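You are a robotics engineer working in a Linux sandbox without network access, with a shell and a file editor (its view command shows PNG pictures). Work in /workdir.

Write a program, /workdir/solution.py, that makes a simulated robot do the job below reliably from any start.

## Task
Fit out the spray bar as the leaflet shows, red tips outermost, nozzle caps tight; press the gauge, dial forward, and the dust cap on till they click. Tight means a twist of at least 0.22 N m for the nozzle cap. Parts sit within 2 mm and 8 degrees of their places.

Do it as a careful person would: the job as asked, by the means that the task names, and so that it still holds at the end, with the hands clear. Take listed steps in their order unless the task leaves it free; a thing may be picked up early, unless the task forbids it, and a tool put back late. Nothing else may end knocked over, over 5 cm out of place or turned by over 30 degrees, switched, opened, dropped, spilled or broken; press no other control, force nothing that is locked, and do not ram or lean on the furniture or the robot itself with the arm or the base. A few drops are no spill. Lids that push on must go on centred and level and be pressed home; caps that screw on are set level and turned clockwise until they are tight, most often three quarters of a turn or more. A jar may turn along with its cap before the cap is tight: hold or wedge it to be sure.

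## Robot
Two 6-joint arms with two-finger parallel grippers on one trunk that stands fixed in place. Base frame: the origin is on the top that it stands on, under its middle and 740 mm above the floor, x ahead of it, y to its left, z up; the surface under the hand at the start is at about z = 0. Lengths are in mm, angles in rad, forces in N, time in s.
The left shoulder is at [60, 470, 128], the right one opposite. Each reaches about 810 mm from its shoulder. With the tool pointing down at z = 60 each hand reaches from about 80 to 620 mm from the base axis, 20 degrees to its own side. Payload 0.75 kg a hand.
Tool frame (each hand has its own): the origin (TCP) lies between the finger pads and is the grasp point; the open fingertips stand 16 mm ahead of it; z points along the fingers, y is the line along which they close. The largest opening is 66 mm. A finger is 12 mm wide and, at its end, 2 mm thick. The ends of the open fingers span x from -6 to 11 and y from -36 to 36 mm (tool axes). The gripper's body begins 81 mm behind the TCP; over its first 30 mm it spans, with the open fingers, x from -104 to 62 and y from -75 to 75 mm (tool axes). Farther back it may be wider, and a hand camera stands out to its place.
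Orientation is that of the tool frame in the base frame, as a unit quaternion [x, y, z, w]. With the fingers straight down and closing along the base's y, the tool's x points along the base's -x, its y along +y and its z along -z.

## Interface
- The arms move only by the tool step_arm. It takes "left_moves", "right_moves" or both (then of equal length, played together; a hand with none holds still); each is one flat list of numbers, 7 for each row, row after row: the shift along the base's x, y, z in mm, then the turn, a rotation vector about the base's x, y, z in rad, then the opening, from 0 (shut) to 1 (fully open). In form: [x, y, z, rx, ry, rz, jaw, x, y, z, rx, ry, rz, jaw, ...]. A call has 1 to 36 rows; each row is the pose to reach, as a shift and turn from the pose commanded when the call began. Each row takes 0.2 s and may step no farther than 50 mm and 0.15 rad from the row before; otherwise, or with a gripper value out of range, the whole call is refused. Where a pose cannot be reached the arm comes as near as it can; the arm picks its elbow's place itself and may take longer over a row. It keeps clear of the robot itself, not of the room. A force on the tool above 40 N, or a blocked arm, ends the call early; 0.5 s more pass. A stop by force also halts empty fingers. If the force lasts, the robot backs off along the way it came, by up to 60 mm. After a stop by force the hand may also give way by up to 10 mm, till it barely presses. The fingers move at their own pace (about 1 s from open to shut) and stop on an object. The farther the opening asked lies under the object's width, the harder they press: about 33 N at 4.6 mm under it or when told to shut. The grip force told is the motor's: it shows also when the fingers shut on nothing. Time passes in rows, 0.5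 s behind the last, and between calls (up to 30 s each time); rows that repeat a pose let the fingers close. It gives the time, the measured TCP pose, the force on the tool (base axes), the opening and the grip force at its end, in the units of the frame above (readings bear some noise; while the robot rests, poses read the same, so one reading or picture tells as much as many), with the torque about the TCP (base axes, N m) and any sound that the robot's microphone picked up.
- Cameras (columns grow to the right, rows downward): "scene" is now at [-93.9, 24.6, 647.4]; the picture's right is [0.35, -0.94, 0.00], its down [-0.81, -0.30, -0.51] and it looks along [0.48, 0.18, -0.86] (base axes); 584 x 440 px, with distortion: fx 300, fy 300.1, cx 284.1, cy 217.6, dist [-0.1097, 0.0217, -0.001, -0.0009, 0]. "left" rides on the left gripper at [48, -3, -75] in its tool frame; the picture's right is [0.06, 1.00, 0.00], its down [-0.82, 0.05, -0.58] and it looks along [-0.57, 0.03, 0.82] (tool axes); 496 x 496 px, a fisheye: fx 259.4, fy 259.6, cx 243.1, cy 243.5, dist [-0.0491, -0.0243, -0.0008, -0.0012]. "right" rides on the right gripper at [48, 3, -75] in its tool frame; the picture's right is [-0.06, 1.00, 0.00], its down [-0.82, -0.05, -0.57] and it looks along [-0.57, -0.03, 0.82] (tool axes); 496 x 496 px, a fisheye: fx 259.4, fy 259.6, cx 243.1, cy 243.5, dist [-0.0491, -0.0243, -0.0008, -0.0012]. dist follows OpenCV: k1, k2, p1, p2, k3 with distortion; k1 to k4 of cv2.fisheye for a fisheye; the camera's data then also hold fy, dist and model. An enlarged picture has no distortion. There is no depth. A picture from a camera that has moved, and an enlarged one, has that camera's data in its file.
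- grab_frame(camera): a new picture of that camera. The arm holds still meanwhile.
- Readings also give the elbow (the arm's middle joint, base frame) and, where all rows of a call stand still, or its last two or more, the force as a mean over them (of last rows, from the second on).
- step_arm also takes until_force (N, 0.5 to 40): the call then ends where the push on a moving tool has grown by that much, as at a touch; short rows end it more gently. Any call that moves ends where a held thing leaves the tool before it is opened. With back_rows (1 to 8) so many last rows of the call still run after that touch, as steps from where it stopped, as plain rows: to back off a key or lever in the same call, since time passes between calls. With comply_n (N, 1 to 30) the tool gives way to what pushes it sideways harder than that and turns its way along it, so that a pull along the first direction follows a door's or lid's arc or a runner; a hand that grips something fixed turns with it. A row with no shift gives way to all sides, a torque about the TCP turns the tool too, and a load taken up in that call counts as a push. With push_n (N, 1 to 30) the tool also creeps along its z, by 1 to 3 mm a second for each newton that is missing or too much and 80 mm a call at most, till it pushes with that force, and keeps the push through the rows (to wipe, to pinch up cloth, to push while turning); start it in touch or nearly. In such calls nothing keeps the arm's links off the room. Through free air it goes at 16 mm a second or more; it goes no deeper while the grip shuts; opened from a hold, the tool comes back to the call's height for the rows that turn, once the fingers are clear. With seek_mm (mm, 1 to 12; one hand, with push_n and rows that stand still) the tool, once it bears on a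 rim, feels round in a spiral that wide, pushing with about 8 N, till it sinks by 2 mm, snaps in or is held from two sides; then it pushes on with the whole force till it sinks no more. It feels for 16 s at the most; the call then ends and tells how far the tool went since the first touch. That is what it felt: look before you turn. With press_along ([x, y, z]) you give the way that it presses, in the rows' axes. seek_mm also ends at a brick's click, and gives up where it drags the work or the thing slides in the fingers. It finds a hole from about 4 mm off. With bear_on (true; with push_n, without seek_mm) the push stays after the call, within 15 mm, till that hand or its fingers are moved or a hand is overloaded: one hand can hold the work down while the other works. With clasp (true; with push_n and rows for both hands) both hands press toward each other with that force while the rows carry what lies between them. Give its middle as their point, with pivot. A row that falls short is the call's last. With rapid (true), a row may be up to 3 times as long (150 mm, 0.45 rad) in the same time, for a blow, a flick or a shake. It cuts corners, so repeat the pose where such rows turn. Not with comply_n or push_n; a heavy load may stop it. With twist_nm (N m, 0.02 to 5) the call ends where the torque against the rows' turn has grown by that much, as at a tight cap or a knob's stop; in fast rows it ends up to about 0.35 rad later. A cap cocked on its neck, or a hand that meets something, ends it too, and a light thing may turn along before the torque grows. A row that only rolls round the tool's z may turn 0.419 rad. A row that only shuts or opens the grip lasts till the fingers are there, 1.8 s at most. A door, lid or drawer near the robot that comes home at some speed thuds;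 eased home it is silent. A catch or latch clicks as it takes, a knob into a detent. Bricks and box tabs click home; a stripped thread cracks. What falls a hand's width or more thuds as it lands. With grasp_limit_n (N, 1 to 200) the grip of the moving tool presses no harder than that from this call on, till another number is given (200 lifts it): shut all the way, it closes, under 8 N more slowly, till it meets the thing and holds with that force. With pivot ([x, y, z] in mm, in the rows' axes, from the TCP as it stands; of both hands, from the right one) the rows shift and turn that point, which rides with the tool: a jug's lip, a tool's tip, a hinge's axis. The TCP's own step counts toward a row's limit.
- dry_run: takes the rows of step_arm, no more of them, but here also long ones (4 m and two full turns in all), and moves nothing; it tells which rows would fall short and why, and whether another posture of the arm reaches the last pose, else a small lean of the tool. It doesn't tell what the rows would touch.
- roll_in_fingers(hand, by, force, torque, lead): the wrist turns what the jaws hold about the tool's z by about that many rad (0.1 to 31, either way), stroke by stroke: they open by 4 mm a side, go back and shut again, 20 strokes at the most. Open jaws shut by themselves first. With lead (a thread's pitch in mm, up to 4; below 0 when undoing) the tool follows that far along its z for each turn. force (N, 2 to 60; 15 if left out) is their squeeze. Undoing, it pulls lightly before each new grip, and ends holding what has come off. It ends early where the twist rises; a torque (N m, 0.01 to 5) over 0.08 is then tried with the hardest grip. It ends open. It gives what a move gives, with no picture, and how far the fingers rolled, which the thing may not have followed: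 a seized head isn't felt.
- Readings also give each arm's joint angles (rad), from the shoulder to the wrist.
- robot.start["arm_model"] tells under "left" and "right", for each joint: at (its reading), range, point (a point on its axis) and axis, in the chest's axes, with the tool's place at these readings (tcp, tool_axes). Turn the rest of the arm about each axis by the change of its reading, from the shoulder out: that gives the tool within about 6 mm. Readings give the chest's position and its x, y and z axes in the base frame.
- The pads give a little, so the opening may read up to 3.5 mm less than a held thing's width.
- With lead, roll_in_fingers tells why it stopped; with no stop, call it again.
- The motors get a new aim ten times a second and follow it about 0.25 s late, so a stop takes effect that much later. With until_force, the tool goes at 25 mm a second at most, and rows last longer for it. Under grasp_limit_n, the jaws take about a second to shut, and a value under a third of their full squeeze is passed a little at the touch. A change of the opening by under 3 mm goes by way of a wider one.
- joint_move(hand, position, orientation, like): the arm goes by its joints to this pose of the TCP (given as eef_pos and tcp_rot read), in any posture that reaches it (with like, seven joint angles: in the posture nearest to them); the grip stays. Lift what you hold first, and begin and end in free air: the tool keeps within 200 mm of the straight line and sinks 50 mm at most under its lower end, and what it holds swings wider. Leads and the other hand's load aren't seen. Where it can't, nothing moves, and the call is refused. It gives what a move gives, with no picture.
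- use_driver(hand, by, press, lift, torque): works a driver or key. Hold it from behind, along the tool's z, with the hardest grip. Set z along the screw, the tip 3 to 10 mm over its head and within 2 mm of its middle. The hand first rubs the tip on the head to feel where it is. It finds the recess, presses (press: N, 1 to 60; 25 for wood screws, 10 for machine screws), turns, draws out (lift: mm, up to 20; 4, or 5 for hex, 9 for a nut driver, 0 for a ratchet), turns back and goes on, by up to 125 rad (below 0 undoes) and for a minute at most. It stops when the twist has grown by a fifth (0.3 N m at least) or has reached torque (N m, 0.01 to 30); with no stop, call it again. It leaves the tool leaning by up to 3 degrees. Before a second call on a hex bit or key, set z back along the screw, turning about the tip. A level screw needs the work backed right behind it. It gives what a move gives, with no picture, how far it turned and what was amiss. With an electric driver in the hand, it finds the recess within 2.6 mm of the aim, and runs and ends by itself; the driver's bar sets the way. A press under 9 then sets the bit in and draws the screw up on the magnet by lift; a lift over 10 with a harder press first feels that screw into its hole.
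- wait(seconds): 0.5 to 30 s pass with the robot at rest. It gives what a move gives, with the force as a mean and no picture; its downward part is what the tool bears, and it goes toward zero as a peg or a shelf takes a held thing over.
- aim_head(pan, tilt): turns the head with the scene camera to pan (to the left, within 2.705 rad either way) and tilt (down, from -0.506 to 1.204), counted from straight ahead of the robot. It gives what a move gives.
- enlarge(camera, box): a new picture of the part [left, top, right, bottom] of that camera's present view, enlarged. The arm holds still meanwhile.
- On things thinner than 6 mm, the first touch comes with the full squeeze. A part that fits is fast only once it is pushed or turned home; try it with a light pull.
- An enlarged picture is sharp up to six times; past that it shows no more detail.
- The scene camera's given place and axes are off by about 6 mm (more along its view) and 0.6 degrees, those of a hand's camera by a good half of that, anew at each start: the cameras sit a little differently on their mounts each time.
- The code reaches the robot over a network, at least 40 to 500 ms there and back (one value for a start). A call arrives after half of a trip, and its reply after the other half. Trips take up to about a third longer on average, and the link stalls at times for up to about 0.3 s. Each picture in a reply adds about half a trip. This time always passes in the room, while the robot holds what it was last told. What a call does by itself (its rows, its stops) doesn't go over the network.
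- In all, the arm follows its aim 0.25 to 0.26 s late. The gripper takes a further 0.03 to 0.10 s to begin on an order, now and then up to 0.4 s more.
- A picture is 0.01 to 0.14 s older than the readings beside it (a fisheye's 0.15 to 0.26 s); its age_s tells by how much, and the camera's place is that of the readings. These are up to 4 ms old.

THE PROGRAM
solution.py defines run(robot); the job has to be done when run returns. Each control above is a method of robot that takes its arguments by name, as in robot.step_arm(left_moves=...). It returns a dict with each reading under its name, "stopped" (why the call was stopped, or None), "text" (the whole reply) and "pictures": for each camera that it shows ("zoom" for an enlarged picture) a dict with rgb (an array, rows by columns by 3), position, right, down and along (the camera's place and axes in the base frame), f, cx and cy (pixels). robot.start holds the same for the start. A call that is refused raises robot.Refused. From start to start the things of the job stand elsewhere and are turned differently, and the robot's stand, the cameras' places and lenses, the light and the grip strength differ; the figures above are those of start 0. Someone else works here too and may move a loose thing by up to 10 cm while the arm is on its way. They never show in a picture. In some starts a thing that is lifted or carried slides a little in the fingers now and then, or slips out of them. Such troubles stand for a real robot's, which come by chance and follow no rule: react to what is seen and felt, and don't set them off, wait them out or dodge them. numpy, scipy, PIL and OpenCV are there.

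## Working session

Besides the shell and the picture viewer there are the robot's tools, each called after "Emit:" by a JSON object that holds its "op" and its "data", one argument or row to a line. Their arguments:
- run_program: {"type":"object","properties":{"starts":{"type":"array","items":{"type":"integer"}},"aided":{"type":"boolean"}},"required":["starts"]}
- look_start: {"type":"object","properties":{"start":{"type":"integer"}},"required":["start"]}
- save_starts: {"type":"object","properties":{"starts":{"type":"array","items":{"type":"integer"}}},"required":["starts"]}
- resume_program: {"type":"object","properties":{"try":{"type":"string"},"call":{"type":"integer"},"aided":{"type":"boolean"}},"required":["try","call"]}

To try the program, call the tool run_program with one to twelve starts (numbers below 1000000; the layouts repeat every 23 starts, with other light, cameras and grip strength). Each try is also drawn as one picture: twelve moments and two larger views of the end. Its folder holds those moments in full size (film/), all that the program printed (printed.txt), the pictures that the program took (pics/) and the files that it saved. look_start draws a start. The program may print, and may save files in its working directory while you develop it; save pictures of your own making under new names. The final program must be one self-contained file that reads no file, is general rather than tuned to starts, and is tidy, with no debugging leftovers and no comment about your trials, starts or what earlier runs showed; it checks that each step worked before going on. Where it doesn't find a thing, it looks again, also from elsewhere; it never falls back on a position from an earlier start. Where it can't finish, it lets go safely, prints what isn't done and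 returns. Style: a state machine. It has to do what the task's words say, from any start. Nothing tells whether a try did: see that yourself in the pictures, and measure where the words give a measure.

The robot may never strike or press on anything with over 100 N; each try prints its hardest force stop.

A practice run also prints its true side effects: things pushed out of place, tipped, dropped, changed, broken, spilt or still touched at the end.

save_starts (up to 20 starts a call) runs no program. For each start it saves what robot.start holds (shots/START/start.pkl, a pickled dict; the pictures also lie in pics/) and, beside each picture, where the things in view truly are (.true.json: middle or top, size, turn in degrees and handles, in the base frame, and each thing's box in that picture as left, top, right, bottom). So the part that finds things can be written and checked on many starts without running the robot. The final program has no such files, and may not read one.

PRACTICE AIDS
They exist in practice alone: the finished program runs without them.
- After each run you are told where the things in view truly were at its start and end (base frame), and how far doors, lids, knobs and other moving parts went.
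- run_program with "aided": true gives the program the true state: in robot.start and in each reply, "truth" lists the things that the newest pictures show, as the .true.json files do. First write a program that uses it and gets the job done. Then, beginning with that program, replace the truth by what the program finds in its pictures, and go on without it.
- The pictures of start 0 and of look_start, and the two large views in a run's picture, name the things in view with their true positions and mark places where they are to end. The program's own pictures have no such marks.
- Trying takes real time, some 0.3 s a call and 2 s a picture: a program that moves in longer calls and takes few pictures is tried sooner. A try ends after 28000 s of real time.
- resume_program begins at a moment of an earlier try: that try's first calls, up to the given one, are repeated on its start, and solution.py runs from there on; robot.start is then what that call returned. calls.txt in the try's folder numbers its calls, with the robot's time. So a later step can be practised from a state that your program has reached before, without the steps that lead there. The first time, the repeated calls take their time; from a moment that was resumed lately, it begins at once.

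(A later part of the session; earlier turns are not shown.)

```bash
cd /workdir && cat src/c_bench.py dev/logger.py dev/build.sh dev/fv.py dev/util.py
```

```text
# ---------------------------------------------------------------- parts

@dataclass(eq=False)
class Kind:
    name: str
    shape: list
    paint: str
    area: tuple         # least and most that it shows of its paint, mm^2
    height: float
    radius: float
    grip: float         # height of the pads on it
    width: float        # between the pads
    aim: float          # height of its foot that the hand makes for,
    entered: float      # below which it is in its place,
    seat: float         # and when it is home
    rest: float = 0.0   # height of its foot where it is stocked
    squeeze: float = 15.0
    off_axis: float = 2.5   # from the wrist's axis toward the middle of the pads
    yaws: tuple = (0,)  # from which a fit of its outline has to start

    @property
    def opening(self):
        return min(self.width + 18, FULL_OPENING)

    def grasp(self, yaw, lean):
        """The tool's pose in the part's frame; it leans toward its camera's side."""
        R = turn(UP * yaw) @ turn([0, -lean, 0]) @ downward(UP).R
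        return Pose(R, UP * (self.grip + 5 * abs(np.sin(lean))) - R @ [self.off_axis, 0, 12])


BLUE_STRAINER = Kind("strainer", STRAINER, "blue", (60, 600), 21.8, 9.4, 21.3, 18.8, 61, 64, 52.3, rest=5.0)
RED_TIP = Kind("red tip", tip_shape("red"), "red", (90, 520), 18.45, 9.4, 12.0, 12.9, 72.5, 75.6, 74.3)
YELLOW_TIP = Kind("yellow tip", tip_shape("yellow"), "yellow", (70, 520), 18.45, 9.4, 12.0, 12.9, 72.5, 75.6, 74.3)
NOZZLE_CAP = Kind("nozzle cap", CAP, "black", (260, 1800), 17.4, 17.4, 8.0, 34.0, 67.5, 71, 64.8,
                  squeeze=40, off_axis=0, yaws=(0, 0.17, 0.35))
PRESSURE_GAUGE = Kind("gauge", GAUGE, "steel", (500, 3600), 75.0, 27.0, 46.0, 50.0, 63, 68, 60,
                      squeeze=40, yaws=np.arange(14) * 0.45)
ORANGE_CAP = Kind("dust cap", DUST_CAP, "orange", (250, 1300), 17.7, 13.9, 9.0, 27.8, 63, 68, 60, squeeze=40)
KINDS = [BLUE_STRAINER, RED_TIP, YELLOW_TIP, NOZZLE_CAP, PRESSURE_GAUGE, ORANGE_CAP]


@dataclass(eq=False)
class Part:
    kind: Kind
    pose: Pose

    @property
    def middle(self):
        return self.pose(UP * self.kind.height / 2)

    @property
    def body(self):
        return self.kind.shape, self.pose


# ---------------------------------------------------------------- the bench

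# log(green / red) and log(blue / green) of each paint, against those of the table's wood
HUES = {"wood": (0, 0), "rack": (-0.2, -0.36), "red": (-0.95, -0.05), "orange": (-0.61, -0.8),
        "yellow": (-0.07, -1.0), "blue": (0.55, 1.0), "steel": (0.2, 0.34)}
WORK_AREA = np.array([[-20, -530], [620, 640]])


def find_bar(view):
    """The bar's pose, from its two green clamps; None if it is not in the view."""
    green = (likeness(view.rgb, "green") > 0.35).astype(np.uint8)
    _, _, stats, centres = cv2.connectedComponentsWithStats(green)
    for a, b in combinations(view.on_level(centres[1 + np.argsort(-stats[1:, 4])[:4]], 38), 2):
        if abs(np.linalg.norm(a - b) - 144) < 18:
            guess = upright((a + b) / 2 - 38 * UP, wrap(np.arctan2(b[0] - a[0], a[1] - b[1]), np.pi))
            match = fit([view], BAR, guess, spread(8, 0.012, 0.05), radius=20, reaches=(4, 3, 2))
            if match.share > 0.5:
                return match.pose
    return None


def paint_map(view, table):
    """The name of the paint at each pixel, and its brightness against the table's."""
    logs = np.log(cv2.GaussianBlur(view.rgb, (0, 0), 0.5) + 3)
    logs -= np.median(logs[table], 0)
    hues = np.diff(logs, axis=-1)[:, :, None] - np.array(list(HUES.values()))
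    paints = np.array(list(HUES))[np.argmin((hues ** 2).sum(-1), -1)]
    paints[(logs.max(-1) < -0.45) & (logs[..., 0] < -0.85) & np.isin(paints, ["wood", "steel"])] = "black"
    return paints, logs[..., 1]


def blobs(mask):
    """The mask's connected parts, the largest first."""
    _, labels, stats, _ = cv2.connectedComponentsWithStats(mask.astype(np.uint8))
    return [labels == i for i in 1 + np.argsort(-stats[1:, 4]) if stats[i, 4] > 5]


def morph(mask, operation, radius):
    disc = cv2.getStructuringElement(cv2.MORPH_ELLIPSE, (2 * radius + 1,) * 2)
    return cv2.morphologyEx(mask.astype(np.uint8), operation, disc) > 0


def blob_place(view, paints, blob, kind):
    """Where a part of this kind stands, if the blob has its size and lies on the table."""
    pixels, level = view.grid[blob], kind.rest + kind.grip
    middle = pixels.mean(0)
    place = view.on_level(middle, level)
    scale = np.linalg.norm(place - view.pose.t) * np.linalg.norm(view.rays(middle + 0.707) - view.rays(middle))
    around = paints[morph(blob, cv2.MORPH_DILATE, int(5 / scale) + 2) & ~blob]
    sized = kind.area[0] < len(pixels) * scale ** 2 < kind.area[1]
    compact = np.linalg.eigvalsh(np.cov(pixels.T))[1] < 0.3 * len(pixels)
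    on_table = np.isin(around, ["wood", "rack"]).mean() > 0.2
    return place - kind.grip * UP if sized and compact and on_table else None


def hand_points(opening):
    """Points all over the gripper, in the tool's frame."""
    points = [[x, side * min(y, 75), 16 - back] for back in (0, 8, 18, 30, 42, 55, 70, 85) for side in (1, -1)
              for x in (-2 - 0.35 * back, 8 + 0.17 * back) for y in (opening / 2, opening / 2 + 2 + back / 2)]
    points += [[x, y, -81] for x in np.linspace(-104, 62, 7) for y in np.linspace(-75, 75, 6)]
    return np.r_[points, lathe([(18, -60)], (48, 0, 0), 6), lathe([(60, -160), (60, -230)], sides=10)]


class Bench:
    """What is known of the table: the bar, the loose parts, and what the hands must keep clear of."""

    def __init__(self, robot, shoulders):
        self.robot, self.shoulders = robot, shoulders
        self.bar, self.camera, self.loose, self.fitted = None, None, [], []
        self.leaflet, self.rack = np.array([[0, 0, 1000.0]]), np.zeros((0, 2))

    @property
    def bodies(self):
        return [(BAR, self.bar)] + [part.body for part in self.fitted]

    def _scene(self, pose=None):
        return View(self.robot.grab_frame(camera="scene")["pictures"]["scene"], pose)

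    def aim(self, pan, tilt):
        """Turn the scene camera and fix its pose by the bar; False if it does not see the bar."""
        self.robot.aim_head(pan=pan, tilt=tilt)
        view = self._scene()
        seen = find_bar(view)
        if seen is None:
            return False
        zoom = View(self.robot.enlarge(camera="scene", box=view.box(seen(40 * UP), 260))["pictures"]["zoom"])
        seen = fit([zoom], BAR, seen, spread(8, 0.012, 0.05), reaches=(6, 4, 3)).pose
        self.bar = self.bar or upright(seen.t * [1, 1, 0], seen.yaw)
        self.camera = self.bar @ seen.inv @ view.pose
        return True

    def survey(self):
        """Take stock with the scene camera."""
        view = self._scene(self.camera)
        self._find_furniture(view)
        self.loose = self.parts_in(view, np.ones(view.rgb.shape[:2], bool))

    def _table(self, view):
        """Where each pixel meets the table, and which of them show the work area."""
        places = view.on_level(view.grid, 0)[..., :2]
        table = ((places > WORK_AREA[0]) & (places < WORK_AREA[1])).all(-1)
        return places, table & (np.linalg.norm(places, axis=-1) > 52) & ~view.mask(self.bodies, 1)

    def _find_furniture(self, view):
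        places, table = self._table(view)
        paints, light = paint_map(view, table)
        white = morph(morph((paints == "steel") & (light > 0), cv2.MORPH_CLOSE, 4), cv2.MORPH_OPEN, 16)
        sheets = [blob for blob in blobs(white) if (blob & table).sum() > 50]
        if sheets:
            sheet = morph(sheets[0], cv2.MORPH_DILATE, 1) & (np.linalg.norm(places, axis=-1) < 2500)
            self.leaflet = ConvexHull(places[sheet]).equations
        racks = blobs(table & (paints == "rack"))
        if racks:
            self.rack = np.unique((view.on_level(view.grid[racks[0]], 10)[:, :2] / 8).round(), axis=0) * 8

    def _before_leaflet(self, places):
        return (places[..., :2] @ self.leaflet[:, :2].T + self.leaflet[:, 2]).max(-1)

    def parts_in(self, view, unhidden):
        """What looks like a loose part in a view."""
        places, table = self._table(view)
        table &= unhidden
        paints = np.where(table, paint_map(view, table)[0], "")
        steel = paints == "steel"
        paints[self._before_leaflet(places) < 4] = ""
        found = []
        for kind in KINDS:
            for blob in blobs(paints == kind.paint):
                place = blob_place(view, paints, blob, kind)
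                if place is None:
                    continue
                part = Part(kind, upright(place))
                behind = place + 8 * unit((place - view.pose.t) * [1, 1, 0])
                if kind is YELLOW_TIP and sum(view.shows(steel, behind + z * UP) for z in (45, 55, 65)) > 1:
                    part = Part(PRESSURE_GAUGE, upright(behind))     # brass socket under a steel case
                if all(apart(part.pose, other.pose) > part.kind.radius + other.kind.radius - 4 for other in found):
                    found.append(part)
        return found

    def clearance(self, points, without=None):
        """How far the points keep from everything on the table, also on their way down."""
        posts = [[*self.bar([0, y, 0])[:2], 20, 52] for y in np.linspace(-205, 205, 28)]
        posts += [[*self.bar([0, y, 0])[:2], 17, RIM] for y in (*PORTS, GAUGE_NIPPLE, DUST_NIPPLE)]
        posts += [[*self.bar([x, y, 0])[:2], r, top] for y in (72, -72)
                  for x, r, top in ((0, 25, 52), (28, 19, 6), (-28, 19, 6))]
        posts += [[*place, 6, 14] for place in self.rack] + [[0, 0, 50, 20], [-5, 0, 32, 700]]
        posts += [[*place[:2], r, top] for place in self.shoulders for r, top in ((108, 20), (60, 190))]
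        posts += [[*part.middle[:2], part.kind.radius, part.middle[2] + part.kind.height / 2]
                  for part in self.loose + self.fitted if part is not without]
        posts = np.array(posts)
        gaps = np.maximum(np.linalg.norm(points[..., None, :2] - posts[:, :2], axis=-1) - posts[:, 2],
                          points[..., None, 2] - posts[:, 3] + 3)
        return np.minimum(gaps.min(-1), 0.88 * self._before_leaflet(points) + 0.42 * points[..., 2]).min(-1)


# ---- dev only
import pickle as _pickle, traceback as _tb
np.set_printoptions(precision=2, suppress=True, linewidth=200)
_G = {'f': None, 'log': None, 'fits': [], 'clock': 0}
def note(*a):
    if _G['f']:
        print('%3d %5.0f' % (len(_G['log']) - 1, _G['clock']), *['%.2f' % x if isinstance(x, float) else x for x in a], file=_G['f']); _G['f'].flush()
def _name(solids):
    if solids is BAR: return 'BAR'
    for k in KINDS:
        if solids is k.shape: return k.name
    return 2 * (solids[0].corners[0, 1] + 0.1)
_fit = fit
def fit(views, solids, guess, prior, blockers=(), radius=0.0, reaches=(10, 5, 3)):
    m = _fit(views, solids, guess, prior, blockers, radius, reaches)
    P = lambda p: (p.R, p.t)
    if _G['log']: _G['fits'].append(dict(call=max(i for i, l in enumerate(_G['log']) if l[0] in ('enlarge', 'grab_frame')), view=P(views[0].pose), solids=_name(solids), guess=P(guess), prior=prior,
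        blockers=[(_name(s), P(p)) for s, p in blockers], radius=radius, reaches=reaches, pose=P(m.pose), share=m.share, count=m.count))
    return m
class _Log:
    def __init__(s, robot):
        s._r, s.start, s.Refused, s.log = robot, robot.start, robot.Refused, [('start', {}, robot.start)]
    def __getattr__(s, name):
        def call(**kw):
            try: r = getattr(s._r, name)(**kw)
            except s.Refused as e:
                s.log.append((name, kw, str(e))); note('REFUSED', name, e); raise
            s.log.append((name, kw, r)); _G['clock'] = r.get('clock', _G['clock'])
            if r.get('stopped'): note('STOPPED', r['stopped'])
            return r
        return call
_init = Arm.__init__
def _arm_init(s, robot, hand):
    _init(s, robot, hand)
    if 'live' in robot.start: s.read(robot.start['live']); s.jaw = s.opening; s.aim = s.q
Arm.__init__ = _arm_init
_run = run
def run(robot):
    if 'REPLAY' in globals():
        old = _pickle.load(open('/workdir/runs/%s/log.pkl' % REPLAY[0], 'rb'))
        class _Again:
            start = old[0][2]; Refused = robot.Refused; i = 0
            def __getattr__(s, n, r=robot):
                if s.i >= REPLAY[1]: return getattr(r, n)
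                def call(**kw):
                    s.i += 1; assert old[s.i][0] == n, (s.i, n, old[s.i][0]); return old[s.i][2]
                return call
        robot = _Again()
    elif 'arm_model' not in robot.start or not robot.start['pictures'].get('left'):
        first = _pickle.load(open('/workdir/runs/%s/log.pkl' % RESUMED, 'rb'))[0][2]
        class _Shim:
            start = dict(first, live=robot.start); Refused = robot.Refused
            def __getattr__(s, n, r=robot): return getattr(r, n)
        robot = _Shim()
    g = _Log(robot); _G['log'] = g.log; _G['f'] = open('dev.txt', 'w')
    try: _run(g)
    except Exception: note(_tb.format_exc()); raise
    finally:
        _pickle.dump(g.log, open('log.pkl', 'wb')); _pickle.dump(_G['fits'], open('fits.pkl', 'wb')); _G['f'].close()
#!/bin/bash
# usage: build.sh [extra.py ...]   -> solution.py with dev logger
cd /workdir
python3 - "$@" <<'P'
import sys,glob
parts=[open(f).read() for f in sorted(glob.glob('src/*.py'))]+[open(f).read() for f in sys.argv[1:]]
s='\n\n'.join(parts)+open('dev/logger.py').read()
compile(s,'solution.py','exec')
open('solution.py','w').write(s)
P
from util import *
def solids_of(n):
    if n=='BAR': return BAR
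    if isinstance(n,str): return [k.shape for k in KINDS if k.name==n][0]
    return finger_shape(n)
class Run:
    def __init__(s,d):
        d=d if os.path.isdir(d) else '/workdir/runs/'+d
        s.L=pickle.load(open(d+'/log.pkl','rb')); s.F=pickle.load(open(d+'/fits.pkl','rb'))
    def pic(s,c): return list(s.L[c][2]['pictures'].values())[0] if s.L[c][0]=='enlarge' else s.L[c][2]['pictures'][s.L[c][1]['camera']]
    def fits(s,c): return [f for f in s.F if f['call']==c]
    def args(s,f): return dict(views=[View(s.pic(f['call']),Pose(*f['view']))],solids=solids_of(f['solids']),guess=Pose(*f['guess']),prior=f['prior'],blockers=[(solids_of(n),Pose(*p)) for n,p in f['blockers']],radius=f['radius'],reaches=f['reaches'])
    def image(s,c,scale=1.,over=True):
        im=cv2.resize(s.pic(c)['rgb'],None,fx=scale,fy=scale,interpolation=cv2.INTER_AREA if scale<1 else cv2.INTER_CUBIC).copy()
        best={}
        for f in s.fits(c):
            if f['solids'] not in best or f['share']*f['count']>best[f['solids']]['share']*best[f['solids']]['count']: best[f['solids']]=f
        for f in best.values() if over else []:
            a=s.args(f)
            for p in outline(a['views'][0],a['solids'],Pose(*f['pose']),a['blockers'],4./scale)[1]:
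                q=((p+.5)*scale).astype(int); im[q[1],q[0]]=(255,0,255); im[q[1],min(q[0]+1,im.shape[1]-1)]=(0,255,255)
        cv2.putText(im,str(c),(4,16),0,.5,(255,255,255),1)
        return im
if __name__=='__main__':
    ims=[];scale=float(os.environ.get('S',1));R=None
    for a in sys.argv[1:]:
        if 'start' in a: R=Run(a)
        else: ims.append(R.image(int(a.rstrip('n')),scale,not a.endswith('n')))
    tile(ims,int(os.environ.get('C',3)))
import sys,os,json,glob,pickle,time
import numpy as np,cv2
from PIL import Image
np.set_printoptions(precision=2,suppress=True,linewidth=200)
def source(): return '\n\n'.join(open(f).read() for f in sorted(glob.glob('/workdir/src/*.py')))
def note(*a): pass
exec(compile(source(),'src','exec'),globals())
def loadpic(path):
    p=json.load(open(path[:-4]+'.json')); p['rgb']=np.array(Image.open(path).convert('RGB')); return p
def draw(view,bodies,scale=1.0,blockers=()):
    im=cv2.resize(view.rgb,None,fx=scale,fy=scale,interpolation=cv2.INTER_AREA if scale<1 else cv2.INTER_CUBIC).clip(0,255).astype(np.uint8)
    for solids,pose in bodies:
        for p in outline(view,solids,pose,blockers,3./scale)[1]:
            q=((p+.5)*scale).astype(int); im[q[1],q[0]]=(255,0,255); im[q[1],min(q[0]+1,im.shape[1]-1)]=(0,255,255)
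    return im
def tile(ims,cols,out='/tmp/m.png'):
    h=max(i.shape[0] for i in ims);w=max(i.shape[1] for i in ims);rows=(len(ims)+cols-1)//cols
    W=np.zeros((h*rows,w*cols,3),np.uint8)
    for k,i in enumerate(ims): W[(k//cols)*h:(k//cols)*h+i.shape[0],(k%cols)*w:(k%cols)*w+i.shape[1]]=i
    cv2.imwrite(out,W[...,::-1])
```

Emit:
{"op": "run_program", "data": {
  "starts": [0,5,15,19],
  "aided": true
}}

```text
start 0: the program ran to its end; ended at 1159 s after 664 calls; force stops 0; side effects: none; picture: runs/015_start0/film.png
truly, at the start (base frame, mm): blue strainer middle [95.0, 313.0, 16.0], turned -71.0 degrees; blue strainer middle [112.0, 266.0, 16.0], turned -71.0 degrees; blue strainer middle [128.0, 219.0, 16.0], turned -71.0 degrees; blue strainer middle [145.0, 171.0, 16.0], turned -71.0 degrees; red cone tip middle [207.0, 147.0, 10.0], turned -57.0 degrees; yellow cone tip middle [71.0, 85.0, 10.0], turned -64.0 degrees; yellow cone tip middle [244.0, -155.0, 10.0], turned -68.0 degrees; red cone tip middle [227.0, 48.0, 10.0], turned -79.0 degrees; nozzle cap middle [136.0, -132.0, 9.0], turned -85.0 degrees; nozzle cap middle [250.0, -83.0, 9.0], turned -102.0 degrees; nozzle cap middle [386.0, -30.0, 9.0], turned -71.0 degrees; nozzle cap middle [314.0, -151.0, 9.0], turned -117.0 degrees; pressure gauge middle [435.0, 455.0, 38.0], turned -81.0 degrees; orange dust cap middle [211.0, 378.0, 9.0], turned -79.0 degrees; strainer rack middle [120.0, 242.0, 7.0], turned -71.0 degrees; leaflet middle [614.0, 394.0, 133.0], turned -98.0 degrees
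truly, at the end (base frame, mm): blue strainer middle [300.0, 42.0, 63.0], turned 5.0 degrees; blue strainer middle [300.0, 114.0, 63.0], turned 11.0 degrees; blue strainer middle [301.0, 258.0, 63.0], turned 6.0 degrees; blue strainer middle [299.0, 186.0, 63.0], turned 8.0 degrees; red cone tip middle [300.0, 259.0, 83.0], turned 4.0 degrees; yellow cone tip middle [299.0, 186.0, 83.0], turned -18.0 degrees; yellow cone tip middle [300.0, 115.0, 83.0], turned 21.0 degrees; red cone tip middle [300.0, 42.0, 83.0], turned -64.0 degrees; nozzle cap middle [300.0, 258.0, 74.0], turned -31.0 degrees; nozzle cap middle [300.0, 114.0, 74.0], turned 26.0 degrees; nozzle cap middle [300.0, 42.0, 74.0], turned -58.0 degrees; nozzle cap middle [300.0, 186.0, 74.0], turned -12.0 degrees; pressure gauge middle [300.0, 326.0, 98.0], turned -90.0 degrees; orange dust cap middle [300.0, -26.0, 69.0], turned 70.0 degrees; strainer rack middle [121.0, 242.0, 7.0], turned -71.0 degrees; leaflet middle [614.0, 394.0, 133.0], turned -98.0 degrees
dust cap: the hand's camera does not find the bar
dust cap: none is to be seen
dust cap: none is to be seen
dust cap: none is to be seen
dust cap: none is to be seen
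dust cap: none is to be seen
dust cap: none is to be seen
dust cap: none is to be seen
dust cap: none is to be seen
dust cap: none is to be seen
Not done: dust cap, -176 mm along the bar

start 5: the program ran to its end; ended at 428 s after 284 calls; force stops 0; side effects: none; picture: runs/015_start5/film.png
truly, at the start (base frame, mm): blue strainer middle [235.0, 408.0, 16.0], turned -118.0 degrees; blue strainer middle [212.0, 364.0, 16.0], turned -118.0 degrees; blue strainer middle [189.0, 320.0, 16.0], turned -118.0 degrees; blue strainer middle [165.0, 276.0, 16.0], turned -118.0 degrees; red cone tip middle [261.0, 14.0, 10.0], turned -127.0 degrees; yellow cone tip middle [110.0, -10.0, 10.0], turned -62.0 degrees; yellow cone tip middle [182.0, -81.0, 10.0], turned -114.0 degrees; red cone tip middle [132.0, 112.0, 10.0], turned -78.0 degrees; nozzle cap middle [132.0, -69.0, 9.0], turned -75.0 degrees; nozzle cap middle [218.0, -144.0, 9.0], turned -105.0 degrees; nozzle cap middle [393.0, -67.0, 9.0], turned -90.0 degrees; nozzle cap middle [282.0, -153.0, 9.0], turned -86.0 degrees; pressure gauge middle [303.0, 416.0, 38.0], turned -116.0 degrees; orange dust cap middle [314.0, 529.0, 9.0], turned -115.0 degrees; leaflet middle [505.0, 347.0, 133.0], turned -106.0 degrees; strainer rack middle [200.0, 342.0, 7.0], turned -118.0 degrees
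truly, at the end (base frame, mm): blue strainer middle [299.0, 114.0, 63.0], turned -117.0 degrees; blue strainer middle [299.0, 42.0, 63.0], turned -75.0 degrees; blue strainer middle [300.0, 187.0, 63.0], turned -75.0 degrees; blue strainer middle [299.0, 258.0, 63.0], turned -57.0 degrees; red cone tip middle [261.0, 14.0, 10.0], turned -127.0 degrees; yellow cone tip middle [301.0, 186.0, 84.0], turned -31.0 degrees; yellow cone tip middle [300.0, 114.0, 84.0], turned 20.0 degrees; red cone tip middle [299.0, 259.0, 84.0], turned -12.0 degrees; nozzle cap middle [132.0, -69.0, 9.0], turned -75.0 degrees; nozzle cap middle [218.0, -144.0, 9.0], turned -105.0 degrees; nozzle cap middle [393.0, -67.0, 9.0], turned -90.0 degrees; nozzle cap middle [282.0, -153.0, 9.0], turned -86.0 degrees; pressure gauge middle [303.0, 416.0, 38.0], turned -116.0 degrees; orange dust cap middle [314.0, 529.0, 9.0], turned -115.0 degrees; strainer rack middle [199.0, 342.0, 7.0], turned -118.0 degrees; leaflet middle [505.0, 347.0, 133.0], turned -106.0 degrees
red tip: the fingers missed it
red tip: it is not where it seemed to be
red tip: it is not where it seemed to be
red tip: it is not where it seemed to be
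red tip: it is not where it seemed to be
red tip: it is not where it seemed to be
red tip: it is not where it seemed to be
red tip: it is not where it seemed to be
red tip: it is not where it seemed to be
red tip: it is not where it seemed to be
red tip: it is not where it seemed to be
Not done: red tip, -108 mm along the bar
Not done: nozzle cap, +108 mm along the bar
Not done: nozzle cap, +36 mm along the bar
Not done: nozzle cap, -36 mm along the bar
Not done: nozzle cap, -108 mm along the bar
Not done: gauge, +176 mm along the bar
Not done: dust cap, -176 mm along the bar

start 15: the program ran to its end; ended at 1046 s after 680 calls; force stops 1, the hardest at 40 N; side effects: none; picture: runs/015_start15/film.png
truly, at the start (base frame, mm): blue strainer middle [217.0, 270.0, 16.0], turned -118.0 degrees; blue strainer middle [194.0, 226.0, 16.0], turned -118.0 degrees; blue strainer middle [171.0, 182.0, 16.0], turned -118.0 degrees; blue strainer middle [147.0, 138.0, 16.0], turned -118.0 degrees; red cone tip middle [251.0, -103.0, 10.0], turned -65.0 degrees; yellow cone tip middle [123.0, -139.0, 10.0], turned -110.0 degrees; yellow cone tip middle [113.0, -183.0, 10.0], turned -118.0 degrees; red cone tip middle [191.0, -35.0, 10.0], turned -87.0 degrees; nozzle cap middle [108.0, -249.0, 9.0], turned -55.0 degrees; nozzle cap middle [253.0, -205.0, 9.0], turned -57.0 degrees; nozzle cap middle [404.0, -233.0, 9.0], turned -70.0 degrees; nozzle cap middle [329.0, -360.0, 9.0], turned -74.0 degrees; pressure gauge middle [282.0, 340.0, 38.0], turned -110.0 degrees; orange dust cap middle [82.0, 345.0, 9.0], turned -119.0 degrees; leaflet middle [559.0, 372.0, 133.0], turned -74.0 degrees; strainer rack middle [182.0, 204.0, 7.0], turned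 -118.0 degrees
truly, at the end (base frame, mm): blue strainer middle [300.0, 15.0, 63.0], turned -75.0 degrees; blue strainer middle [300.0, 158.0, 63.0], turned -56.0 degrees; blue strainer middle [300.0, -58.0, 63.0], turned 168.0 degrees; blue strainer middle [300.0, 86.0, 63.0], turned -41.0 degrees; red cone tip middle [301.0, -58.0, 84.0], turned 114.0 degrees; yellow cone tip middle [301.0, 86.0, 83.0], turned -37.0 degrees; yellow cone tip middle [300.0, 14.0, 83.0], turned -44.0 degrees; red cone tip middle [300.0, 158.0, 83.0], turned -13.0 degrees; nozzle cap middle [300.0, 158.0, 74.0], turned -4.0 degrees; nozzle cap middle [300.0, 14.0, 74.0], turned 29.0 degrees; nozzle cap middle [300.0, 86.0, 74.0], turned 29.0 degrees; nozzle cap middle [300.0, -58.0, 78.0], turned 155.0 degrees; pressure gauge middle [282.0, 340.0, 38.0], turned -110.0 degrees; orange dust cap middle [82.0, 345.0, 9.0], turned -119.0 degrees; leaflet middle [559.0, 372.0, 133.0], turned -74.0 degrees; strainer rack middle [181.0, 204.0, 7.0], turned -118.0 degrees
nozzle cap: it does not come tight
nozzle cap: none is to be seen
nozzle cap: none is to be seen
nozzle cap: none is to be seen
nozzle cap: none is to be seen
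nozzle cap: none is to be seen
nozzle cap: none is to be seen
nozzle cap: none is to be seen
nozzle cap: none is to be seen
nozzle cap: none is to be seen
Not done: nozzle cap, -108 mm along the bar
Not done: gauge, +176 mm along the bar
Not done: dust cap, -176 mm along the bar

start 19: the program ran to its end; ended at 514 s after 272 calls; force stops 0; side effects: none; picture: runs/015_start19/film.png
truly, at the start (base frame, mm): blue strainer middle [144.0, 265.0, 16.0], turned -67.0 degrees; blue strainer middle [164.0, 219.0, 16.0], turned -67.0 degrees; blue strainer middle [183.0, 173.0, 16.0], turned -67.0 degrees; blue strainer middle [202.0, 127.0, 16.0], turned -67.0 degrees; red cone tip middle [263.0, -36.0, 10.0], turned -100.0 degrees; yellow cone tip middle [133.0, 33.0, 10.0], turned -125.0 degrees; yellow cone tip middle [97.0, -11.0, 10.0], turned -90.0 degrees; red cone tip middle [216.0, 0.0, 10.0], turned -64.0 degrees; nozzle cap middle [257.0, -85.0, 9.0], turned -107.0 degrees; nozzle cap middle [377.0, -47.0, 9.0], turned -73.0 degrees; nozzle cap middle [329.0, -145.0, 9.0], turned -87.0 degrees; nozzle cap middle [240.0, -228.0, 9.0], turned -60.0 degrees; pressure gauge middle [388.0, 362.0, 38.0], turned -124.0 degrees; orange dust cap middle [144.0, 342.0, 9.0], turned -74.0 degrees; leaflet middle [530.0, 419.0, 133.0], turned -89.0 degrees
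truly, at the end (base frame, mm): blue strainer middle [300.0, 258.0, 63.0], turned 7.0 degrees; blue strainer middle [301.0, 186.0, 63.0], turned 13.0 degrees; blue strainer middle [300.0, 42.0, 63.0], turned 11.0 degrees; blue strainer middle [300.0, 115.0, 63.0], turned 7.0 degrees; red cone tip middle [263.0, -36.0, 10.0], turned -100.0 degrees; yellow cone tip middle [299.0, 186.0, 84.0], turned -50.0 degrees; yellow cone tip middle [300.0, 113.0, 84.0], turned -75.0 degrees; red cone tip middle [300.0, 259.0, 84.0], turned -5.0 degrees; nozzle cap middle [257.0, -85.0, 9.0], turned -107.0 degrees; nozzle cap middle [377.0, -47.0, 9.0], turned -73.0 degrees; nozzle cap middle [329.0, -145.0, 9.0], turned -87.0 degrees; nozzle cap middle [240.0, -228.0, 9.0], turned -60.0 degrees; pressure gauge middle [388.0, 362.0, 38.0], turned -124.0 degrees; orange dust cap middle [144.0, 342.0, 9.0], turned -74.0 degrees; leaflet middle [530.0, 419.0, 133.0], turned -89.0 degrees; strainer rack middle [173.0, 196.0, 7.0], turned -67.0 degrees
red tip: it is not where it seemed to be
red tip: it is not where it seemed to be
red tip: it is not where it seemed to be
red tip: it is not where it seemed to be
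red tip: it is not where it seemed to be
red tip: it is not where it seemed to be
red tip: it is not where it seemed to be
red tip: it is not where it seemed to be
red tip: it is not where it seemed to be
red tip: it is not where it seemed to be
Not done: red tip, -108 mm along the bar
Not done: nozzle cap, +108 mm along the bar
Not done: nozzle cap, +36 mm along the bar
Not done: nozzle cap, -36 mm along the bar
Not done: nozzle cap, -108 mm along the bar
Not done: gauge, +176 mm along the bar
Not done: dust cap, -176 mm along the bar
```

```bash
cd /workdir && cat runs/015_start0/dev.txt | cut -c1-170 | awk 'NR<=330' | grep -v "STATE \(inspect\|grasp\|offer\|withdraw\|insert\)" | tail -150
```

```text
172   269 bar [ 0.02 -0.26  0.04] [ 0.06 -0.05  0.06] 0.81 335
172   269 offset [  0.85  -3.28 130.83] [ 0.24 -2.   74.38]
177   275 held [ 3.31  0.06 25.31] [ 0.01 -0.07 -0.38] 0.98 51
177   275 bar [ 0.07  0.36 -0.04] [ 0.14  0.01 -0.06] 0.81 293
177   275 offset [ 0.04 -0.56 82.57] [-0.42  0.19 75.24]
179   277 held [ 2.42  0.16 26.33] [-0.05 -0.91 -0.39] 0.88 42
179   277 bar [ 0.15 -0.24 -0.02] [-0.1  -0.05  0.04] 0.77 264
179   277 offset [ 0.44  0.66 73.38] [-1.05 -0.69 75.65]
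179   277 STATE check yellow tip
184   283 bar [-0.07 -0.24  0.12] [ 0.1  -0.08  0.07] 0.81 314
184   283 check [-0.09  0.77  0.85] [0.75 2.38] 0.78 39
185   287 STATE choose strainer
186   287 plan left [ 90.54 323.68   5.  ] 11.24 0.00 -75.00
188   292 part [ 91.05 323.56   5.63] [ 0.51 -0.12  0.63] [ 0.03 -0.47] 0.97 68
190   294 part [ 91.03 323.59   6.29] [-0.02  0.03  0.66] [0.31 0.56] 0.92 129
194   300 grasp miss [-0.58  0.54 -0.41  0.   -0.   -0.01]
195   302 opening 17.90 12.50
198   308 held [ 3.32  0.11 34.4 ] [-0.01 -0.17  0.27] 0.87 67
198   308 bar [0.28 0.04 0.07] [ 0.06 -0.01  0.09] 0.71 283
198   308 offset [ -0.73  -2.78 101.96] [ 1.06 -1.04 74.24]
205   316 held [ 3.34  0.11 34.36] [-0.01 -0.01  0.38] 0.85 58
205   316 bar [-0.1  -0.22  0.  ] [-0.15  0.   -0.02] 0.70 249
205   316 offset [-0.36  0.67 81.07] [ 0.35  0.24 73.88]
207   319 held [ 2.92 -0.11 33.7 ] [ 0.32 -2.07  0.77] 0.86 56
207   319 bar [-0.09 -0.01  0.01] [0.07 0.08 0.04] 0.70 227
207   319 offset [-0.4   1.03 59.75] [-1.18 -1.33 73.17]
207   319 STATE check strainer
212   325 bar [ 0.19 -0.11  0.1 ] [-0.04 -0.1  -0.06] 0.68 259
212   325 check [-0.35 -0.48  1.41] [0.82 5.65] 0.76 50
213   330 STATE choose red tip
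214   330 plan left [220.89  59.79   0.  ] 13.63 0.00 -90.00
216   335 part [225.1   59.49  -0.11] [ 4.21 -0.3  -0.11] [0.15 5.41] 1.00 54
219   341 part [225.03  59.54   0.8 ] [-0.07  0.04  0.91] [ 0.08 -2.16] 0.88 99
221   344 grasp miss [ 0.16 -0.55  0.51 -0.   -0.01 -0.  ]
222   346 opening 11.90 13.00
225   350 held [ 2.32  0.1  23.77] [-0.08  0.18  0.38] 0.98 61
225   350 bar [-0.03  0.03  0.13] [-0.07  0.05 -0.03] 0.69 282
225   350 offset [  0.36  -1.22 123.11] [ 0.51  0.02 14.02]
227   353 held [ 2.4   0.06 23.64] [-0.11 -0.1   0.64] 1.00 51
227   353 bar [ 0.19 -0.2  -0.1 ] [0.06 0.08 0.  ] 0.69 235
227   353 offset [-0.28  0.21 80.28] [ 0.48  0.09 14.01]
229   355 held [ 3.08  0.05 22.94] [-0.02  1.06 -0.15] 0.94 48
229   355 bar [ 0.02  0.07 -0.06] [0.06 0.   0.01] 0.67 223
229   355 offset [-0.62 -0.07 75.06] [ 0.1   0.86 14.18]
229   355 STATE check red tip
234   361 bar [-0.32 -0.01 -0.06] [-0.04 -0.1   0.04] 0.71 281
234   361 check [ 0.46 -0.    2.09] [2.23 3.48] 0.75 38
235   365 STATE choose nozzle cap
236   365 plan right [ 136.9  -120.36    0.  ] 13.95 0.00 75.00
238   372 part [ 137.14 -117.02    2.43] [0.24 3.34 2.43] [ 0.43 21.  ] 0.88 113
240   374 part [ 135.62 -116.13    2.78] [-1.52  0.89  0.35] [ 0.23 21.47] 0.84 210
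241   377 grasp miss [-0.59  0.79  1.55  0.   -0.   -0.01]
242   378 opening 33.80 33.10
243   380 STATE ferry nozzle cap
243   380 ferry to [140. -30.   0.] 75.00
245   382 held [-1.22  0.02 18.82] [ 0.12 -0.77 10.18] 1.00 140
248   388 set down at [139.64 -29.98   1.58]
251   395 STATE choose nozzle cap
252   395 plan left [140.92 -34.25   0.  ] 13.90 0.00 -75.00
254   402 part [140.3  -35.46   0.33] [-0.62 -1.21  0.33] [ 0.15 33.42] 0.95 125
256   404 part [140.29 -35.15   1.04] [-0.01  0.31  0.71] [ 0.31 33.43] 0.83 210
258   409 grasp miss [ 0.1  -0.21  0.71  0.01  0.    0.01]
259   410 opening 34.00 33.20
262   416 held [ 0.5   0.05 20.37] [-0.08  0.06 -0.4 ] 0.99 166
262   416 bar [-0.21  0.18  0.39] [0.19 0.07 0.03] 0.71 272
262   416 offset [  0.02  -3.81 141.87] [ -0.71  -1.99 120.79]
266   421 held [ 0.36  0.03 20.64] [-0.06  0.08 -0.  ] 0.95 125
266   421 bar [ 0.05 -0.16  0.16] [ 0.06  0.06 -0.04] 0.71 219
266   421 offset [-0.01 -0.31 83.22] [  0.52   0.05 120.83]
268   424 held [ 0.48  0.02 20.53] [ 0.19  0.26 -0.42] 0.83 101
268   424 bar [0.01 0.14 0.22] [-0.01  0.04  0.09] 0.71 203
268   424 offset [-0.11  0.08 69.59] [  0.56   0.27 121.12]
268   424 STATE screw nozzle cap
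269   430 stroke 3.14 0.13 34.00 [-1.12  0.02 77.  ]
272   434 bar [-0.53  0.23  0.26] [-0.21 -0.26 -0.59] 0.73 221
277   451 stroke 4.71 0.03 32.50 [ 0.25  0.1  72.71]
280   455 bar [-0.19  0.49  0.31] [-0.19 -0.22 -0.19] 0.74 242
284   469 stroke 4.75 0.08 34.10 [ 1.26 -0.05 72.22]
287   474 bar [-0.32  0.38  0.37] [-0.16 -0.21 -0.11] 0.75 239
291   487 stroke 4.73 0.09 32.50 [ 1.   -0.14 72.32]
294   491 bar [-0.14  0.43  0.1 ] [-0.15 -0.19 -0.26] 0.73 239
298   500 STOPPED stopped in row 15 (left hand): the torque grew by the amount asked; the commanded pose is now the measured one
298   500 stroke 1.76 -0.30 33.80 [-1.44 -0.06 71.47]
299   500 torque 0.33 33.80
300   502 torque 0.42 33.80
301   502 torque 0.47 33.80
301   502 STATE check nozzle cap
306   509 bar [0.03 0.16 0.15] [-0.08  0.04 -0.06] 0.69 214
306   509 check [ 0.64 -0.29 -0.04] [ 1.72 14.63] 0.93 116
307   512 STATE choose nozzle cap
308   512 plan right [ 315.25 -137.06    0.  ] 13.87 0.00 60.00
310   517 part [ 315.42 -136.82    1.9 ] [0.17 0.24 1.9 ] [  0.26 -11.07] 0.91 118
312   519 part [ 315.06 -135.85    2.31] [-0.36  0.97  0.41] [  0.47 -11.26] 0.82 206
315   524 grasp miss [-0.43  0.08  1.24  0.    0.    0.  ]
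316   525 opening 33.80 33.10
317   527 STATE ferry nozzle cap
317   527 ferry to [180. -20.   0.] 90.00
319   530 held [ 2.42 -0.07 19.64] [ 0.27 -0.17  0.44] 1.00 145
324   538 set down at [179.24 -18.82   1.76]
327   546 STATE choose nozzle cap
328   546 plan left [180.41 -22.42   0.  ] 13.98 0.00 -75.00
330   552 part [180.08 -23.43   0.69] [-0.33 -1.02  0.69] [ 0.31 28.52] 0.94 123
332   554 part [180.12 -23.55   0.83] [ 0.05 -0.12  0.13] [ 0.02 29.15] 0.80 202
335   559 grasp miss [-0.07 -0.51 -0.6   0.    0.   -0.  ]
336   561 opening 32.60 33.30
339   567 held [ 0.32  0.08 21.8 ] [0.03 0.03 0.07] 0.97 151
339   567 bar [-0.03 -0.04 -0.01] [0.04 0.04 0.03] 0.74 256
339   567 offset [  1.05  -3.03 135.5 ] [ -0.38  -1.99 105.19]
346   575 held [ 0.31  0.08 21.87] [-0.07  0.1   0.12] 0.95 118
346   575 bar [ 0.13 -0.29  0.26] [0.06 0.1  0.07] 0.73 212
346   575 offset [ 0.12  0.88 82.89] [ -0.49   0.34 105.68]
348   578 held [ 0.26  0.12 21.9 ] [-0.45  0.52 -0.25] 0.87 101
348   578 bar [ 0.27  0.04 -0.2 ] [ 0.04 -0.01 -0.02] 0.75 202
348   578 offset [-0.06  0.05 69.41] [  0.41   0.39 106.23]
348   578 STATE screw nozzle cap
349   584 stroke 3.27 0.09 32.60 [-0.69 -0.01 78.63]
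352   589 bar [-0.26  0.49  0.19] [-0.33 -0.04 -0.25] 0.84 159
356   604 stroke 4.81 0.11 33.60 [ 0.26  0.07 72.27]
359   608 bar [-0.    0.22  0.02] [-0.25 -0.01 -0.21] 0.88 176
364   623 stroke 4.71 0.06 32.70 [ 0.99 -0.34 71.85]
367   628 bar [-0.23  0.41  0.34] [-0.15  0.02 -0.08] 0.86 178
371   642 stroke 4.74 0.10 33.00 [ 1.26  0.01 71.96]
374   646 bar [-0.03  0.02  0.16] [-0.15  0.09 -0.02] 0.88 187
378   654 STOPPED stopped in row 12 (left hand): the torque grew by the amount asked; the commanded pose is now the measured one
378   654 stroke 1.58 -0.30 32.70 [-1.05  0.28 72.39]
379   655 torque 0.22 32.70
380   656 torque 0.34 32.60
381   657 torque 0.44 32.50
381   657 STATE check nozzle cap
386   664 bar [-0.13 -0.17 -0.01] [-0.06 -0.08  0.06] 0.77 241
386   664 check [ 0.42  0.19 -0.65] [1.61 3.5 ] 0.93 113
387   667 STATE choose nozzle cap
388   667 plan right [251.52 -70.26   0.  ] 13.14 0.00 15.00
390   672 part [251.27 -68.69   1.91] [-0.26  1.57  1.91] [0.5  4.08] 0.91 115
392   675 part [250.11 -67.71   2.29] [-1.16  0.98  0.38] [0.35 4.11] 0.79 201
395   680 grasp miss [ 0.74  0.83  1.36 -0.   -0.    0.  ]
396   682 opening 33.40 32.80
397   684 STATE ferry nozzle cap
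397   684 ferry to [200. -20.   0.] 90.00
399   688 held [-1.45 -0.17 19.29] [-0.1  -1.2  -0.97] 1.00 143
402   693 set down at [199.27 -20.8    0.73]
405   700 STATE choose nozzle cap
406   700 plan left [200.99 -23.98   0.  ] 13.98 0.00 -75.00
408   706 part [199.71 -24.7    0.82] [-1.28 -0.72  0.82] [  0.17 -11.4 ] 0.96 125
410   708 part [200.2  -24.9    0.65] [ 0.49 -0.19 -0.17] [ 0.1  18.44] 0.85 218
414   715 grasp miss [-1.15 -0.27  0.4   0.01  0.    0.  ]
415   717 opening 33.60 33.40
418   722 held [ 0.72  0.03 19.98] [-0.1   0.09 -0.09] 0.98 159
418   722 bar [-0.34 -0.32 -0.12] [ 0.12  0.02 -0.  ] 0.79 283
418   722 offset [  1.27  -3.74 137.53] [-0.16 -2.06 89.79]
```

```bash
cd /workdir && grep -n "STATE choose gauge" runs/015_start0/dev.txt; awk '/STATE choose gauge/{f=1} f' runs/015_start0/dev.txt | cut -c1-150 | head -75
```

```text
411:546   979 STATE choose gauge
546   979 STATE choose gauge
547   979 plan left [427.44 469.17   0.  ] 8.28 0.26 -0.00
547   979 STATE inspect gauge
549   983 part [427.68 470.34  -0.58] [ 0.24  1.18 -0.58] [0.39 9.37] 0.94 132
550   985 STATE grasp gauge
552   987 part [427.87 470.02  -0.48] [ 0.2  -0.32  0.1 ] [0.44 9.21] 0.98 124
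556   993 grasp miss [-0.9  -0.51  0.03 -0.    0.    0.  ]
557   995 opening 48.90 32.80
558   997 STATE offer gauge
560  1000 held [14.97 -0.51 56.76] [0.15 0.31 0.11] 1.00 47
560  1000 bar [-0.12 -0.42  0.55] [0.17 0.33 0.11] 0.73 65
560  1000 offset [  3.63   1.72 113.94] [ 0.17 -0.07  0.05]
560  1000 STATE insert gauge
563  1004 held [14.85 -0.67 56.35] [ 0.21 -0.32  0.09] 0.91 43
563  1004 bar [ 0.51 -0.16  0.41] [ 0.06  0.37 -0.15] 0.75 66
563  1004 offset [ 0.07  0.13 84.12] [-0.48 -0.33 -0.19]
565  1006 held [15.08 -0.59 56.03] [-0.01  0.12  0.22] 0.91 43
565  1006 bar [ 0.36  0.01 -0.28] [0.07 0.48 0.02] 0.83 72
565  1006 offset [-0.29  0.4  64.37] [-0.26  0.18 -0.53]
565  1006 STATE click gauge
566  1009 pressed 8 snap [-0.1  -0.4  60.57]
566  1009 STATE check gauge
571  1015 bar [ 0.13 -0.04  0.07] [0.16 0.56 0.27] 0.80 147
571  1015 check [-0.34 -0.03 -0.11] [0.27 0.31] 0.79 92
571  1015 STATE withdraw dust cap
572  1018 STATE choose dust cap
573  1018 plan left [205.13 388.72   0.  ] 0.10 0.00 60.00
573  1018 STATE inspect dust cap
575  1023 part [205.13 389.92   0.8 ] [-0.   1.2  0.8] [0.14 0.24] 1.00 70
575  1023 STATE grasp dust cap
577  1025 part [205.32 390.     0.57] [ 0.19  0.07 -0.23] [0.17 0.06] 1.00 148
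580  1030 grasp miss [ 0.26 -0.66  0.81  0.    0.   -0.01]
581  1032 opening 26.30 32.80
582  1033 STATE ferry dust cap
582  1033 ferry to [160.  30.   0.] -75.00
585  1040 held [ 1.99  0.02 20.45] [ 0.05 -1.49 -1.19] 0.92 88
590  1048 set down at [159.91  31.23  -0.24]
592  1052 STATE withdraw dust cap
593  1056 STATE choose dust cap
594  1056 plan right [158.77  32.53   0.  ] 13.93 0.00 75.00
594  1056 STATE inspect dust cap
596  1062 part [160.58  34.34   2.24] [1.81 1.81 2.24] [0.35 0.11] 1.00 74
596  1062 STATE grasp dust cap
598  1064 part [159.36  35.3    2.01] [-1.21  0.97 -0.23] [ 0.43 -0.54] 1.00 150
604  1072 grasp miss [ 0.42  0.34  1.55  0.   -0.01  0.  ]
605  1074 opening 25.80 33.30
606  1076 STATE offer dust cap
608  1080 held [ 3.32 -0.11 19.65] [ 0.14 -1.18  1.  ] 0.99 116
608  1080 bar [0.81 0.65 1.29] [-0.01 -0.14 -0.04] 0.58 150
608  1080 offset [ -1.11   4.29 153.01] [ -0.04  -2.81 -75.35]
608  1080 STATE insert dust cap
613  1087 held [ 3.51 -0.12 19.63] [-0.07  0.73 -0.5 ] 0.86 72
613  1087 bar [-0.15  1.19  0.49] [-0.26 -0.06  0.22] 0.50 96
613  1087 offset [ 0.15 -1.44 82.94] [ -0.44   1.14 -75.25]
617  1091 held [ 3.52 -0.12 19.66] [-0.05  0.34 -0.79] 0.89 73
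617  1091 bar [-0.06  0.12  0.58] [ 0.01 -0.16  0.04] 0.50 96
617  1091 offset [-0.47 -0.44 81.97] [ -0.11   0.57 -74.7 ]
619  1093 held [ 4.55  0.02 18.57] [0.43 0.85 2.  ] 0.81 58
619  1093 bar [-0.47 -0.04  0.15] [-0.23 -0.12  0.04] 0.49 86
619  1093 offset [-1.2  -0.17 65.79] [ -0.72   1.03 -76.76]
619  1093 STATE click dust cap
620  1096 pressed 8 snap [-1.27  0.23 61.24]
620  1096 STATE check dust cap
625  1102 bar [-0.05  0.09  0.62] [ 0.13 -0.29  0.18] 0.39 73
625  1102 TROUBLE the hand's camera does not find the bar
625  1102 STATE recover dust cap
627  1105 STATE withdraw dust cap
628  1109 STATE choose dust cap
629  1109 TROUBLE none is to be seen
629  1109 STATE recover dust cap
631  1113 STATE withdraw dust cap
632  1114 STATE choose dust cap
633  1114 TROUBLE none is to be seen
633  1114 STATE recover dust cap
635  1119 STATE withdraw dust cap
```

```bash
cd /workdir && grep -B8 -A16 "fingers missed" runs/015_start5/dev.txt | cut -c1-150; echo; grep -B6 -A8 -m1 "TROUBLE" runs/015_start19/dev.txt | cut -c1-150
```

```text
 37    45 STATE choose red tip
 38    45 plan left [128.16 100.96   0.  ] 13.92 0.00 -75.00
 38    45 STATE inspect red tip
 40    50 part [131.61 101.24  -1.95] [ 3.45  0.28 -1.95] [ 0.35 -1.83] 1.00 54
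 40    50 STATE grasp red tip
 42    52 part [131.67 101.91  -1.49] [0.06 0.66 0.46] [0.43 0.86] 0.89 100
 43    53 grasp miss [ 0.92 -0.9   1.34 -0.    0.    0.  ]
 44    55 opening 17.90 12.40
 44    55 TROUBLE the fingers missed it
 44    55 STATE recover red tip
 46    57 STATE withdraw red tip
 47    61 STATE choose red tip
 48    61 plan left [127.99 101.12   0.  ] 13.92 0.00 -75.00
 48    61 STATE inspect red tip
 50    66 part [130.96 101.53  -1.79] [ 2.96  0.41 -1.79] [ 0.27 -5.07] 1.00 54
 50    66 STATE grasp red tip
 52    68 part [131.27 102.17  -1.34] [0.31 0.63 0.45] [ 0.54 -0.35] 0.94 106
 54    70 grasp miss [ 0.25 -0.52  0.63  0.01  0.    0.  ]
 55    72 opening 11.70 13.30
 56    73 STATE offer red tip
 58    77 held [ 2.74  0.12 23.28] [-0.19  0.2   0.98] 0.98 62
 58    77 bar [ 0.11 -0.11  0.69] [0.09 0.03 0.11] 0.71 271
 58    77 offset [ -1.84  -0.99 129.8 ] [-0.08 -0.64 73.68]
 58    77 STATE insert red tip
 62    81 held [ 3.12  0.09 22.76] [-0.11 -0.06  0.17] 1.00 50

191   315 check [-0.42  0.06  1.85] [ 0.64 -0.67] 0.82 55
191   315 STATE withdraw red tip
192   320 STATE choose red tip
193   320 plan left [256.93 -36.63   0.  ] 5.79 0.00 180.00
193   320 STATE inspect red tip
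196   328 part [261.06 -38.17  -0.9 ] [ 4.13 -1.54 -0.9 ] [ 0.5  -8.44] 0.54 30
196   328 TROUBLE it is not where it seemed to be
196   328 STATE recover red tip
198   332 STATE withdraw red tip
200   339 STATE choose red tip
201   339 plan left [256.93 -36.63   0.  ] 5.79 0.00 180.00
201   339 STATE inspect red tip
204   348 part [261.26 -38.1   -1.08] [ 4.33 -1.47 -1.08] [ 0.47 10.24] 0.48 27
204   348 TROUBLE it is not where it seemed to be
204   348 STATE recover red tip
```

```bash
cd /workdir && awk '/^ *1[89][0-9]|^2/' runs/015_start5/dev.txt | grep "plan\|part \|TROUBLE" | tail -n 12 | cut -c1-130; grep -m3 -B3 "not where" runs/015_start5/dev.txt | cut -c1-130; cd dev; C=3 S=1 python3 fv.py 015_start19 196 196n 015_start5 42 015_start0 625 619 613
```

```text
253   362 plan left [257.35   5.47   0.  ] 8.03 0.00 180.00
256   370 part [261.55   4.44  -1.73] [ 4.2  -1.04 -1.73] [ 0.23 -7.3 ] 0.42 21
256   370 TROUBLE it is not where it seemed to be
261   378 plan left [257.35   5.47   0.  ] 8.03 0.00 180.00
264   386 part [261.57   4.07  -0.8 ] [ 4.22 -1.41 -0.8 ] [  0.39 -10.59] 0.38 19
264   386 TROUBLE it is not where it seemed to be
269   395 plan left [257.35   5.47   0.  ] 8.03 0.00 180.00
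272   403 part [261.3    4.08  -0.69] [ 3.95 -1.39 -0.69] [ 0.31 -8.02] 0.49 25
272   403 TROUBLE it is not where it seemed to be
277   411 plan left [257.35   5.47   0.  ] 8.03 0.00 180.00
280   419 part [261.17   4.22  -0.94] [ 3.82 -1.25 -0.94] [ 0.28 -9.64] 0.40 20
280   419 TROUBLE it is not where it seemed to be
205   263 plan left [257.35   5.47   0.  ] 8.03 0.00 180.00
205   263 STATE inspect red tip
208   271 part [261.54   4.16  -1.36] [ 4.19 -1.32 -1.36] [ 0.36 -8.11] 0.43 22
208   271 TROUBLE it is not where it seemed to be
--
213   280 plan left [257.48   5.7    0.  ] 8.03 0.00 180.00
213   280 STATE inspect red tip
216   288 part [261.39   4.15  -0.65] [ 3.91 -1.55 -0.65] [  0.26 -10.18] 0.41 20
216   288 TROUBLE it is not where it seemed to be
--
221   296 plan left [257.35   5.47   0.  ] 8.03 0.00 180.00
221   296 STATE inspect red tip
224   304 part [261.43   4.37  -0.26] [ 4.08 -1.1  -0.26] [0.28 1.81] 0.40 20
224   304 TROUBLE it is not where it seemed to be
```

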